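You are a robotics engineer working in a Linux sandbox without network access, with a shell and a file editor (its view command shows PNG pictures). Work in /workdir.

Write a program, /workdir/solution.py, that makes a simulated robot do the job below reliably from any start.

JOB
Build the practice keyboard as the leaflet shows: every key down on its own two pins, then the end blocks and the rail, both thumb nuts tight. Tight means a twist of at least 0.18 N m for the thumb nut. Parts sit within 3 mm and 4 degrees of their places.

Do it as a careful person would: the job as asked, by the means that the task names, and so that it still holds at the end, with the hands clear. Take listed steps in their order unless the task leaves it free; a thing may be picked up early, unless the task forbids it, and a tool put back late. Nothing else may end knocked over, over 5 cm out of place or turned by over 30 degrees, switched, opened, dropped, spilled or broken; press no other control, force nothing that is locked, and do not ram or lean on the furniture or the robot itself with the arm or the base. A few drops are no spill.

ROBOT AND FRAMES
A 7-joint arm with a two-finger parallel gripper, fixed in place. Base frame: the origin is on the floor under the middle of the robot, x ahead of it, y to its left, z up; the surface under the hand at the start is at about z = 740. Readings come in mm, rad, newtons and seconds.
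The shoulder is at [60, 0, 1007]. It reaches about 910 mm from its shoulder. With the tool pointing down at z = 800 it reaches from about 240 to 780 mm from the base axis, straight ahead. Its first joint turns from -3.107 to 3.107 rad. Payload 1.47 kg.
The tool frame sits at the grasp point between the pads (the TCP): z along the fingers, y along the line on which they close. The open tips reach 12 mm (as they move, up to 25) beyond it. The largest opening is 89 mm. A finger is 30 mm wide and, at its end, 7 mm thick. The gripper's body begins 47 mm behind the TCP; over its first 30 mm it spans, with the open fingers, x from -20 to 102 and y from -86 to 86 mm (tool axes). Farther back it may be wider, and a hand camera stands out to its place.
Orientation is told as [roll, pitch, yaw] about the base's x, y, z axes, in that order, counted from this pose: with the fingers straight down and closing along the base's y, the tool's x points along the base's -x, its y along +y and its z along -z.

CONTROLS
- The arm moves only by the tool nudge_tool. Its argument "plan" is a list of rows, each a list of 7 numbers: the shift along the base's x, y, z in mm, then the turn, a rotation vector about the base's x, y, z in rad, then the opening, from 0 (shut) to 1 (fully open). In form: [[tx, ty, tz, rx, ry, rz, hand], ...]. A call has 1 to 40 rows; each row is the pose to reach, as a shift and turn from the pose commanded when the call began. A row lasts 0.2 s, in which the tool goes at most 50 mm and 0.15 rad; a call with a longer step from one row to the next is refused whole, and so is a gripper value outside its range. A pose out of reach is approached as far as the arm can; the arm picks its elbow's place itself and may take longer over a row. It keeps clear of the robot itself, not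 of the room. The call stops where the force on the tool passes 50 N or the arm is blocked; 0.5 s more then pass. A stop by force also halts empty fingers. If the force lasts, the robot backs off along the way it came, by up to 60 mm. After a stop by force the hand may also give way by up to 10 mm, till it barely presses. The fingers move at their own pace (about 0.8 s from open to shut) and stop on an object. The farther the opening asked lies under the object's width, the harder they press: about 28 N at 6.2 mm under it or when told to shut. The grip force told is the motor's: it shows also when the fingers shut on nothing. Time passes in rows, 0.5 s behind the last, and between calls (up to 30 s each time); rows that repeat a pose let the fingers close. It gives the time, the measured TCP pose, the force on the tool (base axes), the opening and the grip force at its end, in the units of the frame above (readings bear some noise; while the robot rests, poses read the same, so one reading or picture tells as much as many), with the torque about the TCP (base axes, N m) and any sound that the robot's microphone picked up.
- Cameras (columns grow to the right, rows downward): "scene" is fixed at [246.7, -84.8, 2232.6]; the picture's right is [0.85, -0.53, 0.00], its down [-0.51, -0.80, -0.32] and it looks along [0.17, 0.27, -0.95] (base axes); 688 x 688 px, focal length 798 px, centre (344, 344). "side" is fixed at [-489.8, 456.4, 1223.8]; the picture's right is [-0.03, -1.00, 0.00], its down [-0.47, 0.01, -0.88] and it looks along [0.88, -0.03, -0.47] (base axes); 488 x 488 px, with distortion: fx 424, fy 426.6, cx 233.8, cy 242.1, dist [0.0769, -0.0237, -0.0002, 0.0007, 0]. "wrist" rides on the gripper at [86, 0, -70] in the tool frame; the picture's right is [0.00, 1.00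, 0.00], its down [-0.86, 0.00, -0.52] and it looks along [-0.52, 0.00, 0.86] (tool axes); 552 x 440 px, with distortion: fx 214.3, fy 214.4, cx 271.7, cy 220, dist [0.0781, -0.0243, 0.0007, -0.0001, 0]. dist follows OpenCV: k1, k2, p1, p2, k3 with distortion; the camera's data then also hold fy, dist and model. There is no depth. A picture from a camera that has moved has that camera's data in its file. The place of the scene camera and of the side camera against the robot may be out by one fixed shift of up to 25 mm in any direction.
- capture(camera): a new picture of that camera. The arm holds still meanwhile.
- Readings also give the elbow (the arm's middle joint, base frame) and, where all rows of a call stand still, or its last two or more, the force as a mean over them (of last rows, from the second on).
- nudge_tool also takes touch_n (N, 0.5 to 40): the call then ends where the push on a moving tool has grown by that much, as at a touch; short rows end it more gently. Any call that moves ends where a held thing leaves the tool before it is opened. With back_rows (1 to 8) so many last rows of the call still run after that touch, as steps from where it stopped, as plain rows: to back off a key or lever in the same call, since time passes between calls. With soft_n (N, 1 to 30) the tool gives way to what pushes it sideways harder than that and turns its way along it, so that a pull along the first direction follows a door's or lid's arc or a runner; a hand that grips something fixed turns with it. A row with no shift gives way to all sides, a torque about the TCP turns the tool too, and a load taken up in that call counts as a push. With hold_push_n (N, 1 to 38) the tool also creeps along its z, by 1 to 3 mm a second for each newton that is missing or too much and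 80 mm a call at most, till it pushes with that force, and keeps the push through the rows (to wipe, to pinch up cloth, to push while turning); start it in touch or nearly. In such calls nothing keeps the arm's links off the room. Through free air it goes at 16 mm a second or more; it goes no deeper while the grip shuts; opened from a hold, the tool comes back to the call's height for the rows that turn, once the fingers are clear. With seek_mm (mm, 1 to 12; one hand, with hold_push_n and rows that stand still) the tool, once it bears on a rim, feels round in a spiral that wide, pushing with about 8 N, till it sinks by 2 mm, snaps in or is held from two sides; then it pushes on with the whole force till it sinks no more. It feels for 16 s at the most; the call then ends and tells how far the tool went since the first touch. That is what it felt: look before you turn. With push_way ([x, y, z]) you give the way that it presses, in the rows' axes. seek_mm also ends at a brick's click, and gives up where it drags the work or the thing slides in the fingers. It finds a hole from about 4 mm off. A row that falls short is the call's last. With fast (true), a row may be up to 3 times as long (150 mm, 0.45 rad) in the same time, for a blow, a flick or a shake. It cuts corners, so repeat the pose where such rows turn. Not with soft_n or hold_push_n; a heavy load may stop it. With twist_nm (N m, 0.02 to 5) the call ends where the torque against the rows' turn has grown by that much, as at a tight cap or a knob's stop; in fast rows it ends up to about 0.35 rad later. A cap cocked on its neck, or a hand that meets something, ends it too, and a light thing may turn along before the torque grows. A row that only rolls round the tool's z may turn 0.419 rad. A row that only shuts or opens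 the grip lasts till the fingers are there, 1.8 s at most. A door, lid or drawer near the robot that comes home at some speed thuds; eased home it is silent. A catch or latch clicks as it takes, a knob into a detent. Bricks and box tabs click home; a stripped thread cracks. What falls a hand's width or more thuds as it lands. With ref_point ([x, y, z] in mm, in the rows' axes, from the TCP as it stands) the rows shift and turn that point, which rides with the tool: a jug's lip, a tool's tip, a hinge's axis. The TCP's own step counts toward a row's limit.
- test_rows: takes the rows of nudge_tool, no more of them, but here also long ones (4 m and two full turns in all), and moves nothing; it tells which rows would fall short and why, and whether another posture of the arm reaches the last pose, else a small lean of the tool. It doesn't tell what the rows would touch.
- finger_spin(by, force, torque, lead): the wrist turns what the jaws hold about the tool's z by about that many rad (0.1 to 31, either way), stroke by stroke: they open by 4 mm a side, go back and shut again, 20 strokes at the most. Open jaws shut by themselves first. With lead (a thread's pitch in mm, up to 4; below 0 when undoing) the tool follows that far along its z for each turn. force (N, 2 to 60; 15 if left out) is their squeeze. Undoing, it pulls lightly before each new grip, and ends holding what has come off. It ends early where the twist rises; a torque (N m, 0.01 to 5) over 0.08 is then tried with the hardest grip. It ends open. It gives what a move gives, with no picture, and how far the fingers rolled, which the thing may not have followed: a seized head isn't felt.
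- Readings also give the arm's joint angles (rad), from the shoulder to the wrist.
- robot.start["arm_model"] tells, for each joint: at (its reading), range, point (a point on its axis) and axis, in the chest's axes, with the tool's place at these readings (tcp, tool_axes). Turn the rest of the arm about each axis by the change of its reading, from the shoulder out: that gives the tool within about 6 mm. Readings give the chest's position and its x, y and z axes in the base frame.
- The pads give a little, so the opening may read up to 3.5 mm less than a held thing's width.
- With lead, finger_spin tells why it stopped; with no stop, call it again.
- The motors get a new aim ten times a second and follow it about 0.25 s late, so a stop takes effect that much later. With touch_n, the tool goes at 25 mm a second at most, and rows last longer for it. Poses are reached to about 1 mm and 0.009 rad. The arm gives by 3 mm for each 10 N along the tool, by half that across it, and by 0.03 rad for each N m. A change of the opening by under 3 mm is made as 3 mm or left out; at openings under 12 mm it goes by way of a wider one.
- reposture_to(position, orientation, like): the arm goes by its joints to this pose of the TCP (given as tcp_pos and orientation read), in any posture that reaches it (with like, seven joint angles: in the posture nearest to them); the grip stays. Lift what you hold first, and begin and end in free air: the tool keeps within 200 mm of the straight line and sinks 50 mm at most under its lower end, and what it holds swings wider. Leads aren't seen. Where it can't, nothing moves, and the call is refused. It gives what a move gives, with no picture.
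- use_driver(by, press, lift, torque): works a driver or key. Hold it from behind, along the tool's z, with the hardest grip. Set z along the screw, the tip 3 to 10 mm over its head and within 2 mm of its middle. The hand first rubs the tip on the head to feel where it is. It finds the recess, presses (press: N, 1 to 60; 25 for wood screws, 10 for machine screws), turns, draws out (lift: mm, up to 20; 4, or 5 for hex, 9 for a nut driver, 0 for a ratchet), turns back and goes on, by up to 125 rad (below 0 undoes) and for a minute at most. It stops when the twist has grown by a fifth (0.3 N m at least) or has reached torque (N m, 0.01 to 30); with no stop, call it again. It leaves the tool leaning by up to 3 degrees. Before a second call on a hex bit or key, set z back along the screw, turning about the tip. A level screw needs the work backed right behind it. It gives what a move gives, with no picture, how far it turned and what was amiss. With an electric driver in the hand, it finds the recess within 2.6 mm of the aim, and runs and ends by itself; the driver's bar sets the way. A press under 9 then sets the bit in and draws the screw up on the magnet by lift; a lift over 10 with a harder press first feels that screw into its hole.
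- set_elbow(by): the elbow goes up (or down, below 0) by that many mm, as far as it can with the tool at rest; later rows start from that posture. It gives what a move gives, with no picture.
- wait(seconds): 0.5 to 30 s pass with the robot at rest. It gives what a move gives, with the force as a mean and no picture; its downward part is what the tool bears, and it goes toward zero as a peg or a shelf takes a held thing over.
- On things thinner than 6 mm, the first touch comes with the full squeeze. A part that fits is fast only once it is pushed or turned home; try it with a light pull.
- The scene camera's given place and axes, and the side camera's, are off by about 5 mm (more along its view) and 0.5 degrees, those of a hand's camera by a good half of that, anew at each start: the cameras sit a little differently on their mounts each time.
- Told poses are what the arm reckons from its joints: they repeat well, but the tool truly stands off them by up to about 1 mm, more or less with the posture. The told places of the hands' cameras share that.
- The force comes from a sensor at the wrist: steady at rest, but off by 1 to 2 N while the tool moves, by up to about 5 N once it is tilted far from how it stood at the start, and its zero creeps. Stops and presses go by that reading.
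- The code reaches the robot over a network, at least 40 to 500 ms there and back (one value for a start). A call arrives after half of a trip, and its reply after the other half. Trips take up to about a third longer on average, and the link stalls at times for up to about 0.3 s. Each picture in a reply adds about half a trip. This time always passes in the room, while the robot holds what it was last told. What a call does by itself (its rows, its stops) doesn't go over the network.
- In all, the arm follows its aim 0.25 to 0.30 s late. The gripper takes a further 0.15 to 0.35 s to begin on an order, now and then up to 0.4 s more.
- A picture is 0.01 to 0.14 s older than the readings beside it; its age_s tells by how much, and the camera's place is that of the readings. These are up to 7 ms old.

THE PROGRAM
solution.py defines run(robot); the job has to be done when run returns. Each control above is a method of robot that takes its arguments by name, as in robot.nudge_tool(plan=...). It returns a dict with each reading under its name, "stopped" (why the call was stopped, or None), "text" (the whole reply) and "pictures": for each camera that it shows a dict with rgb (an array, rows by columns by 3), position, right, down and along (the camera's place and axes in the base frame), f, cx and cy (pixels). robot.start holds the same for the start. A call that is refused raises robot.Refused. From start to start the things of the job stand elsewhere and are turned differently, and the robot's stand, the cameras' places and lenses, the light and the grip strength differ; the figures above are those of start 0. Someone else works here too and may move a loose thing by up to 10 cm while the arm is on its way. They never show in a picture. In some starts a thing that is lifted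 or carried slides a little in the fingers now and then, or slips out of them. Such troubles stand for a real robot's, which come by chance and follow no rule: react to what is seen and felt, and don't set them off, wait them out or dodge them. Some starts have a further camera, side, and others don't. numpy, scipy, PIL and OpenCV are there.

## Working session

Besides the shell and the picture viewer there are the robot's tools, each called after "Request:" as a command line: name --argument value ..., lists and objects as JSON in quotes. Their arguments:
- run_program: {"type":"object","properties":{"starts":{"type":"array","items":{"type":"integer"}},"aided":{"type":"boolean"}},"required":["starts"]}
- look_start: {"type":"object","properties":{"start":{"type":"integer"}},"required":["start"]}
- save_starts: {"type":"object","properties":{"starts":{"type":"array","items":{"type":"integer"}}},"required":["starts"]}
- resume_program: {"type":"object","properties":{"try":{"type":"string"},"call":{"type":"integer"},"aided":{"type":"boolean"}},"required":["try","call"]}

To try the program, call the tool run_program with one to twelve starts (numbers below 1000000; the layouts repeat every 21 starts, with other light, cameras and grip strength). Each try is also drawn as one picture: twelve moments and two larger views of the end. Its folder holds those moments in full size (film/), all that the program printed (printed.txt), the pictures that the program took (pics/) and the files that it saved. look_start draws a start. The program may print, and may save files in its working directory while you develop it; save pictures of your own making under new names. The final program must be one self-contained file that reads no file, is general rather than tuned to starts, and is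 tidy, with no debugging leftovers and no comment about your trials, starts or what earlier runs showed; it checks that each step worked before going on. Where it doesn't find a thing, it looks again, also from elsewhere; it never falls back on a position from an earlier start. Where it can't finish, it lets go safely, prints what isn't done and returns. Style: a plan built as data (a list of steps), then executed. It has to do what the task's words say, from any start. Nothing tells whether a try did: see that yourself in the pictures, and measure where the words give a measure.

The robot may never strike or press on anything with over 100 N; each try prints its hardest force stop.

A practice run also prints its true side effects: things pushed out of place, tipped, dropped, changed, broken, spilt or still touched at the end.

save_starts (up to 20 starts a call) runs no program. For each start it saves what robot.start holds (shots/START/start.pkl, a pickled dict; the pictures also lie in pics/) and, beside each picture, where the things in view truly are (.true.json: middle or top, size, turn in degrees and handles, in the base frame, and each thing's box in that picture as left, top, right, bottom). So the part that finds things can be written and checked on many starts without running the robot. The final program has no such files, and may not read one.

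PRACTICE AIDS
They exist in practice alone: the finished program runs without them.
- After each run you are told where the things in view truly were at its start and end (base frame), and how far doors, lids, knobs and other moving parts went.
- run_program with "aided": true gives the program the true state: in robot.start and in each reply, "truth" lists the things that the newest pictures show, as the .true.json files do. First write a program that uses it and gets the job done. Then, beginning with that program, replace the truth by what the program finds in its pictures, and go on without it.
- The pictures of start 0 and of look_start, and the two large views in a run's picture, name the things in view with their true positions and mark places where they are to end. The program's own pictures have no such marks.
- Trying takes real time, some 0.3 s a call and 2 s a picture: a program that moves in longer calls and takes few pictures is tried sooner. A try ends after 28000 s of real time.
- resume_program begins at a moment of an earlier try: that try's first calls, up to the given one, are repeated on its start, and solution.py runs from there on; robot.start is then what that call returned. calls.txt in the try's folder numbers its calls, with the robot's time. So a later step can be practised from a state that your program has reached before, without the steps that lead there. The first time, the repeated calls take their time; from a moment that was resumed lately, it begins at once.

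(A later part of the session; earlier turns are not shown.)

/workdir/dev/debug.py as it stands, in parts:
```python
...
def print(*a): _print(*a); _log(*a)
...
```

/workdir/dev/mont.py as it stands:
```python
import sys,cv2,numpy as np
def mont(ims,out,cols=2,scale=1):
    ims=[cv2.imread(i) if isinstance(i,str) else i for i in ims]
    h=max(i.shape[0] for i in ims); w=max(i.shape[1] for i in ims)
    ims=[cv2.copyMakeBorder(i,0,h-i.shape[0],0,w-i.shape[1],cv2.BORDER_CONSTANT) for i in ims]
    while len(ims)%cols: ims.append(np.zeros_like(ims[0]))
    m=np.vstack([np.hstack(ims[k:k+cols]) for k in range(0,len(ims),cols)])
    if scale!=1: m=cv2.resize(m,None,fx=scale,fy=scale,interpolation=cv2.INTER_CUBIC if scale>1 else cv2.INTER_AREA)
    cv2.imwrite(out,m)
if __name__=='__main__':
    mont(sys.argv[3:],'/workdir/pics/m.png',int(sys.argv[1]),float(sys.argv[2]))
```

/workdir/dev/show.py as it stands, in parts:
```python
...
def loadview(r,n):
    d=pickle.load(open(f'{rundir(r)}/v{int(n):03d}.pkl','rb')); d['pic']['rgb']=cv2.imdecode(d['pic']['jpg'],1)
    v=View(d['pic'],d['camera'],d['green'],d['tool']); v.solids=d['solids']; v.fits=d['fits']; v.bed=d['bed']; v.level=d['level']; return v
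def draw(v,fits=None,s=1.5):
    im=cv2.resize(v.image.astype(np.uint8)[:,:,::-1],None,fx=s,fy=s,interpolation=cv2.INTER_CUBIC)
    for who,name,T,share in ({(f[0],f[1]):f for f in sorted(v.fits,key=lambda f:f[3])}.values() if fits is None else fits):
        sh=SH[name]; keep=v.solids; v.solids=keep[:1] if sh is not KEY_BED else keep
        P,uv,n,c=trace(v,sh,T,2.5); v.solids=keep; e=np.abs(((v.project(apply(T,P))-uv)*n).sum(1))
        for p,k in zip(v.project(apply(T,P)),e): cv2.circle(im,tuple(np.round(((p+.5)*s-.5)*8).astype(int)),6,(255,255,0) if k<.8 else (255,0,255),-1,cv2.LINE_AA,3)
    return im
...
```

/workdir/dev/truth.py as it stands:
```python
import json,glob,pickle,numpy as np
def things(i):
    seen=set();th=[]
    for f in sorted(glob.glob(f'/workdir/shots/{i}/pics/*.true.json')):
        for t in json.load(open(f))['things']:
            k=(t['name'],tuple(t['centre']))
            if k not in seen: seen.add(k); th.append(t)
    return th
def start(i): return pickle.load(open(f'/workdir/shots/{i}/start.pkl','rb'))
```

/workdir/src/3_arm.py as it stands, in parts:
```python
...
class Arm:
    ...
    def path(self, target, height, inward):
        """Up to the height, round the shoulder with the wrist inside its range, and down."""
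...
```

```bash
cd /workdir; tail -n +18 runs/010_start16/log.txt | cut -c1-250 | head -90
```

```text
      fit 8 measure_loose C [0.91, 1.25, 0.79, 0.37, 0.01, -1.12] 1.0
    view 9 take t 34.1 call 19
      fit 9 take C [-0.12, 0.03, 0.83, 0.46, 0.03, 0.03] 1.0
    view 10 take t 41.1 call 25
      fit 10 measure_held C [-0.06, 0.14, 0.16, 0.06, 0.0, 0.27] 0.91
      fit 10 measure_held C [0.07, -0.03, 2.17, -1.38, -0.03, 0.43] 0.99
    view 11 measure_both t 46.3 call 28
      fit 11 measure_held C [-0.11, -0.4, 0.11, 0.02, -0.0, -0.16] 0.92
      fit 11 measure_held C [-0.09, 0.24, 0.6, 1.27, -0.08, -0.18] 0.97
      fit 11 measure_bed key bed [-0.02, 0.25, 0.47, 0.02, 0.0, -0.01] 0.96
    view 12 measure_both t 48.0 call 30
      fit 12 measure_held C [-0.01, 0.04, 0.11, 0.03, 0.0, -0.03] 0.91
      fit 12 measure_held C [0.0, 0.7, 0.53, 1.28, -0.0, -0.03] 0.97
      fit 12 measure_bed key bed [-0.41, -0.2, 0.09, 0.03, 0.01, -0.16] 0.93
      settle 0 [[0.08, 0.03], [0.08, 0.12]]
key C reached 22.5 of 23.0
    view 13 fit t 57.0 call 35
      fit 13 measure_bed key bed [0.45, 0.4, -0.28, 0.02, -0.01, 0.01] 0.93
      fit 13 fit C [0.33, 0.16, 0.67, 0.98, 0.01, 0.0] 1.0
   seated [0.3 0.2 0.7] [0.56 0.01 0.  ] 1.0
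      ! 61.7 call 37 ['feel_to', 'press_home'] stopped in row 12: touch [] [501.2 105.  806.3] [0.2, -0.2, 0.7] 0.0
key C proud 0.4
== step key D call 38 t 62.9 real 53
    view 14 examine t 66.7 call 40
      fit 14 measure_loose D [-0.63, -0.12, 0.47, 0.14, -0.0, 0.1] 0.98
    view 15 take t 98.3 call 43
      fit 15 take D [0.03, -0.19, 0.37, -0.07, -0.02, -0.07] 0.95
    view 16 take t 105.9 call 49
      fit 16 measure_held D [0.38, -1.52, -0.08, -0.0, 0.01, -1.29] 0.88
      fit 16 measure_held D [0.41, -3.09, -2.11, 1.11, -0.09, -1.11] 1.0
    view 17 lay_down t 105.9 call 50
      ! 126.7 call 52 ['travel', 'lay_down']  ['out of reach, approached as far as the arm can: row 1'] [347.4 -42.6 874.2] [0.0, -0.2, -0.5] 22.3
    view 18 lay_down t 126.7 call 53
      fit 18 measure_held D [-0.68, 1.84, 0.07, -0.01, -0.04, 1.63] 0.53
      fit 18 measure_held D [-0.8, -0.84, 4.03, 1.01, 0.0, 1.74] 0.73
      ! 140.0 call 55 ['travel', 'lay_down']  ['out of reach, approached as far as the arm can: row 1'] [351.3  28.9 874.6] [0.1, -0.1, -0.7] 22.3
    view 19 lay_down t 140.0 call 56
      fit 19 measure_held D [0.14, -0.0, 0.01, -0.0, 0.04, -0.38] 0.72
      fit 19 measure_held D [-0.03, -3.45, 4.21, 13.3, 0.17, 0.22] 0.96
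      ! 153.2 call 58 ['travel', 'lay_down']  ['out of reach, approached as far as the arm can: row 1'] [350.8  32.4 875. ] [0.2, -0.2, -0.4] 22.3
      ! 156.7 call 60 ['feel_to', 'lay_down']  ["out of reach, approached as far as the arm can: row 6 (row 6: the arm would meet the robot's body; short by 4.0 mm and 0.0 rad)"] [350.   32.6 789.3] [0.0, -0.2, 0.0] 22.3
    view 20 examine t 164.4 call 65
      fit 20 measure_loose D [0.18, 1.17, 0.92, 0.27, 0.0, -0.32] 1.0
    view 21 take t 168.1 call 68
      fit 21 take D [-0.02, -0.05, 0.81, 0.4, 0.0, -0.01] 1.0
    view 22 take t 175.2 call 74
      fit 22 measure_held D [-0.15, -0.33, 0.13, 0.04, -0.01, 0.18] 0.9
      fit 22 measure_held D [-0.1, -0.37, 1.3, -0.62, -0.07, 0.24] 0.99
    view 23 measure_both t 178.7 call 76
      fit 23 measure_held D [-0.09, 0.05, 0.16, 0.05, -0.0, -0.14] 0.99
      fit 23 measure_held D [-0.04, -0.06, 1.3, -0.84, -0.03, -0.09] 0.99
      fit 23 measure_bed key bed [0.56, 0.31, 0.2, -0.0, -0.0, -0.61] 0.11
      fit 23 measure_bed key bed [6.07, -4.83, -0.16, -0.0, 0.0, 3.18] 0.18
      TROUBLE ('the key bed is not where it was',) 178.7 call 76
key D: the key bed is not where it was
    view 24 lay_down t 180.1 call 78
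    view 25 lay_down t 194.5 call 80
      fit 25 measure_held D [-0.09, 0.02, 0.12, 0.04, -0.01, -0.13] 0.99
      fit 25 measure_held D [-0.06, -0.1, 1.03, -0.76, -0.04, -0.11] 0.99
      ! 208.3 call 83 ['feel_to', 'lay_down'] stopped in row 5: touch [] [637.  108.3 797.3] [-0.3, -0.4, 1.6] 12.8
    view 26 examine t 216.3 call 89
    view 27 sightings t 216.3 call 90
      ! 222.8 call 92 ['travel', 'lookouts']  ['out of reach, approached as far as the arm can: row 1'] [ 351.   244.6 1049.5] [0.1, 0.0, 0.0] 88.8
    view 28 sightings t 222.8 call 93
    view 29 sightings t 228.3 call 95
      ! 233.6 call 97 ['travel', 'lookouts']  ['out of reach, approached as far as the arm can: row 1'] [ 389.6  -17.2 1048.7] [-0.2, -0.2, 0.0] 88.8
    view 30 sightings t 233.6 call 98
    view 31 sightings t 239.9 call 101
    view 32 sightings t 246.2 call 103
    view 33 sightings t 253.0 call 106
    view 34 sightings t 257.0 call 108
      ! 262.5 call 110 ['travel', 'lookouts']  ['out of reach, approached as far as the arm can: row 1'] [ 351.   244.8 1049.4] [0.2, 0.0, 0.2] 88.8
    view 35 sightings t 262.5 call 111
    view 36 sightings t 267.2 call 113
      ! 271.7 call 115 ['travel', 'lookouts']  ['out of reach, approached as far as the arm can: row 1'] [ 390.1  -16.6 1049.8] [-0.1, -0.1, 0.1] 88.8
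    view 37 sightings t 271.7 call 116
      ! 277.0 call 117 ['travel', 'examine']  ["out of reach, approached as far as the arm can: row 21 (row 21: the arm would meet the robot's body; short by 4.0 mm and 0.017 rad)"] [300.4 285.9 874.3] [0.0, -0.2, -0.1] 88.8
      TROUBLE ('the way was cut short: out of reach',) 277.0 call 117
key D: the way was cut short: out of reach
    view 38 sightings t 279.4 call 120
      ! 281.6 call 121 ['travel', 'lookouts']  ["out of reach, approached as far as the arm can: row 2 (row 2: the arm would meet the robot's body; short by 5.0 mm and 0.052 rad)"] [302.7 284.3 874.5] [-0.1, -0.3, 0.0] 88.8
      TROUBLE ('the way was cut short: out of reach',) 281.6 call 121
key D: the way was cut short: out of reach
    view 39 sightings t 283.9 call 124
      ! 286.2 call 125 ['travel', 'lookouts']  ["out of reach, approached as far as the arm can: row 2 (row 2: the arm would meet the robot's body; short by 6.0 mm and 0.07 rad)"] [303.6 283.3 874.4] [-0.1, -0.1, 0.1] 88.8
      TROUBLE ('the way was cut short: out of reach',) 286.2 call 125
key D: the way was cut short: out of reach
```

View /workdir/runs/010_start16/film.png

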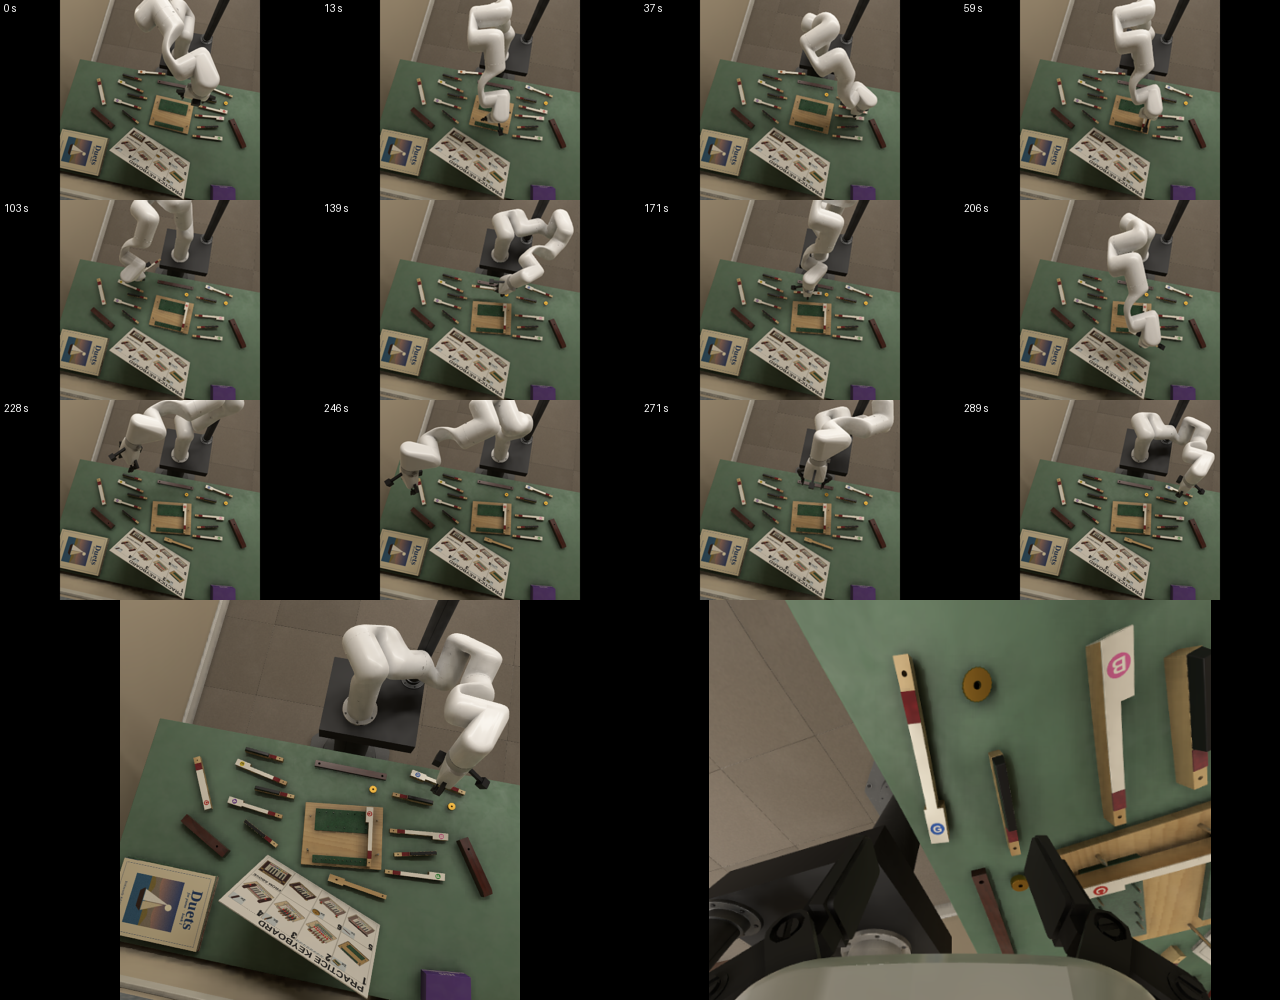

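```bash
cd /workdir; python3 dev/show.py 10 14 16 18 19 23 25; grep -n "" runs/010_start16/calls.txt | sed -n 48,62p | tr '\n' ';'
```

```text
48:48 105.9 s nudge_tool;49:49 105.9 s capture;50:50 106.2 s capture;51:51 125.5 s nudge_tool;52:52 126.7 s set_elbow;53:53 126.7 s capture;54:54 139.2 s nudge_tool;55:55 140.0 s set_elbow;56:56 140.1 s capture;57:57 152.3 s nudge_tool;58:58 153.2 s set_elbow;59:59 154.4 s nudge_tool;60:60 156.7 s nudge_tool;61:61 158.1 s nudge_tool;62:62 160.1 s nudge_tool;
```

View /workdir/pics/m.png

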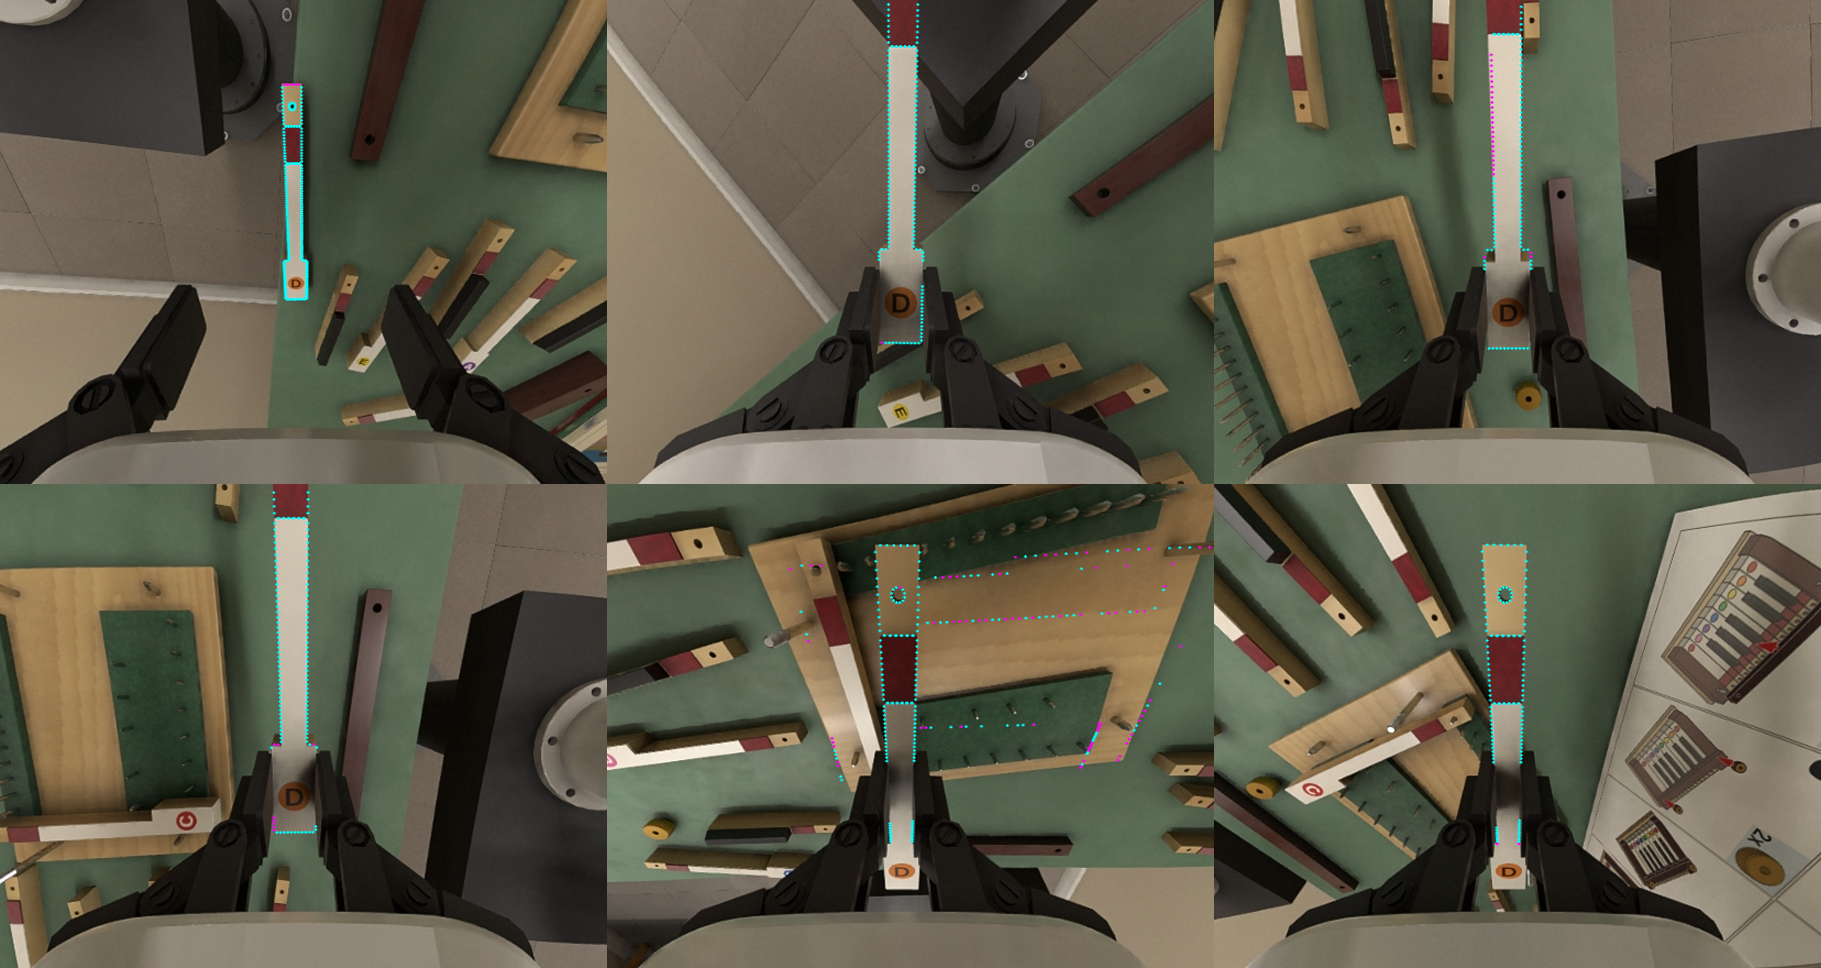

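```bash
cd /workdir; ls runs/010_start16/film; python3 - <<'EOF'
import sys,glob,cv2; sys.path.insert(0,'dev')
from show import *
f=sorted(glob.glob('runs/010_start16/film/*.png'))
ims=[cv2.imread(x) for x in f[5:9]]
ims=[cv2.resize(i[i.shape[0]//5:i.shape[0]*4//5,i.shape[1]//5:i.shape[1]*4//5],(552,552)) for i in ims]
for n in (20,22):
    v=loadview(10,n); ims.append(draw(v,[('','key bed',v.bed,1)],1))
mont(ims,'pics/m.png',3)
EOF
```

```text
00_0s.png
01_13s.png
02_37s.png
03_59s.png
04_103s.png
05_139s.png
06_171s.png
07_206s.png
08_228s.png
09_246s.png
10_271s.png
11_289s.png
```

View /workdir/pics/m.png

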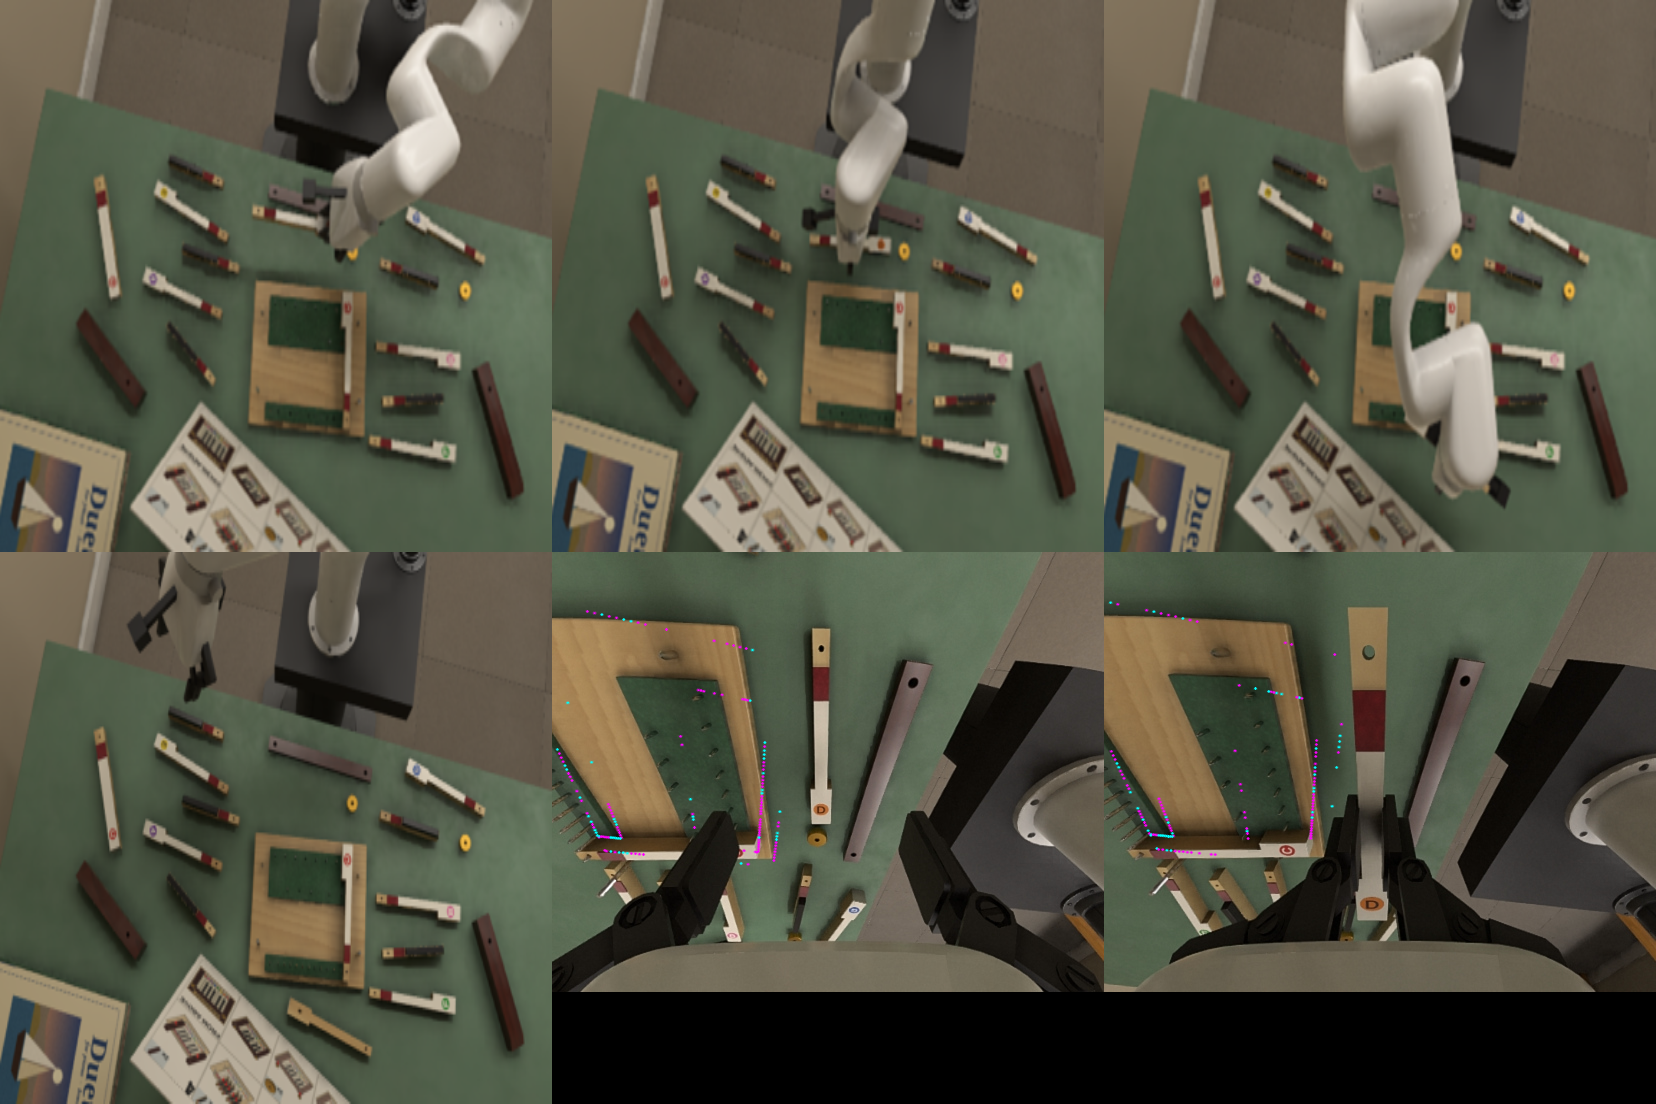

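```bash
cd /workdir; grep -n -B3 -A6 "reposture" dev/x_arm.py | head -40; grep -n "reposture" runs/00[34]*/calls.txt | head; grep -n -B1 "reposture" runs/004*/calls.txt | head -20; python3 - <<'EOF'
import sys; sys.path.insert(0,'dev')
from truth import *
print(np.round(start(0)['arm_model']['range'],2).tolist())
EOF
```

```text
49-    def jump(s,p,R):
50-        q=s.kin.ik(np.array(p,float),R)
51-        if q is None: print('no ik',p);return False
52:        try: r=s.robot.reposture_to(position=[float(x) for x in p],orientation=[float(x) for x in Rot.from_matrix(R@DOWN).as_euler('xyz')],like=[float(x) for x in q])
53-        except s.robot.Refused as e: print('refused',e);return False
54-        s.read(r);s.cp,s.cR=np.array(p,float),R
55-        print('jump',r['clock'],np.round(s.p-p,1),np.round(logr(s.R@R.T),4),np.round(q,2),np.round(s.q-q,2),r['stopped'])
56-        return True
57-def ori(yaw,pitch=0,roll=0): return Rot.from_euler('ZYX',[yaw,pitch,roll],degrees=True).as_matrix()@DOWN
58-def lookpose(pt,yaw,pitch,dist,roll=0):
runs/004_start16/calls.txt:1:1 2.6 s reposture_to
runs/004_start16/calls.txt:5:5 6.1 s reposture_to
runs/004_start16/calls.txt:9:9 9.8 s reposture_to
runs/004_start16/calls.txt:13:13 13.2 s reposture_to
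runs/004_start16/calls.txt:17:17 17.0 s reposture_to
runs/004_start16/calls.txt:21:21 20.7 s reposture_to
runs/004_start16/calls.txt:25:25 29.9 s reposture_to
runs/004_start16/calls.txt:29:29 33.4 s reposture_to
runs/004_start16/calls.txt:33:33 38.7 s reposture_to
runs/004_start16/calls.txt:37:37 42.2 s reposture_to
1:1 2.6 s reposture_to
--
4-4 4.7 s nudge_tool
5:5 6.1 s reposture_to
--
8-8 8.6 s nudge_tool
9:9 9.8 s reposture_to
--
12-12 11.9 s nudge_tool
13:13 13.2 s reposture_to
--
16-16 15.7 s nudge_tool
17:17 17.0 s reposture_to
--
20-20 19.1 s nudge_tool
21:21 20.7 s reposture_to
--
24-24 23.2 s nudge_tool
25:25 29.9 s reposture_to
--
[[-3.05, 3.05], [-2.02, 2.06], [-3.05, 3.05], [-0.05, 3.16], [-3.05, 3.05], [-1.66, 3.11], [-3.05, 3.05]]
```

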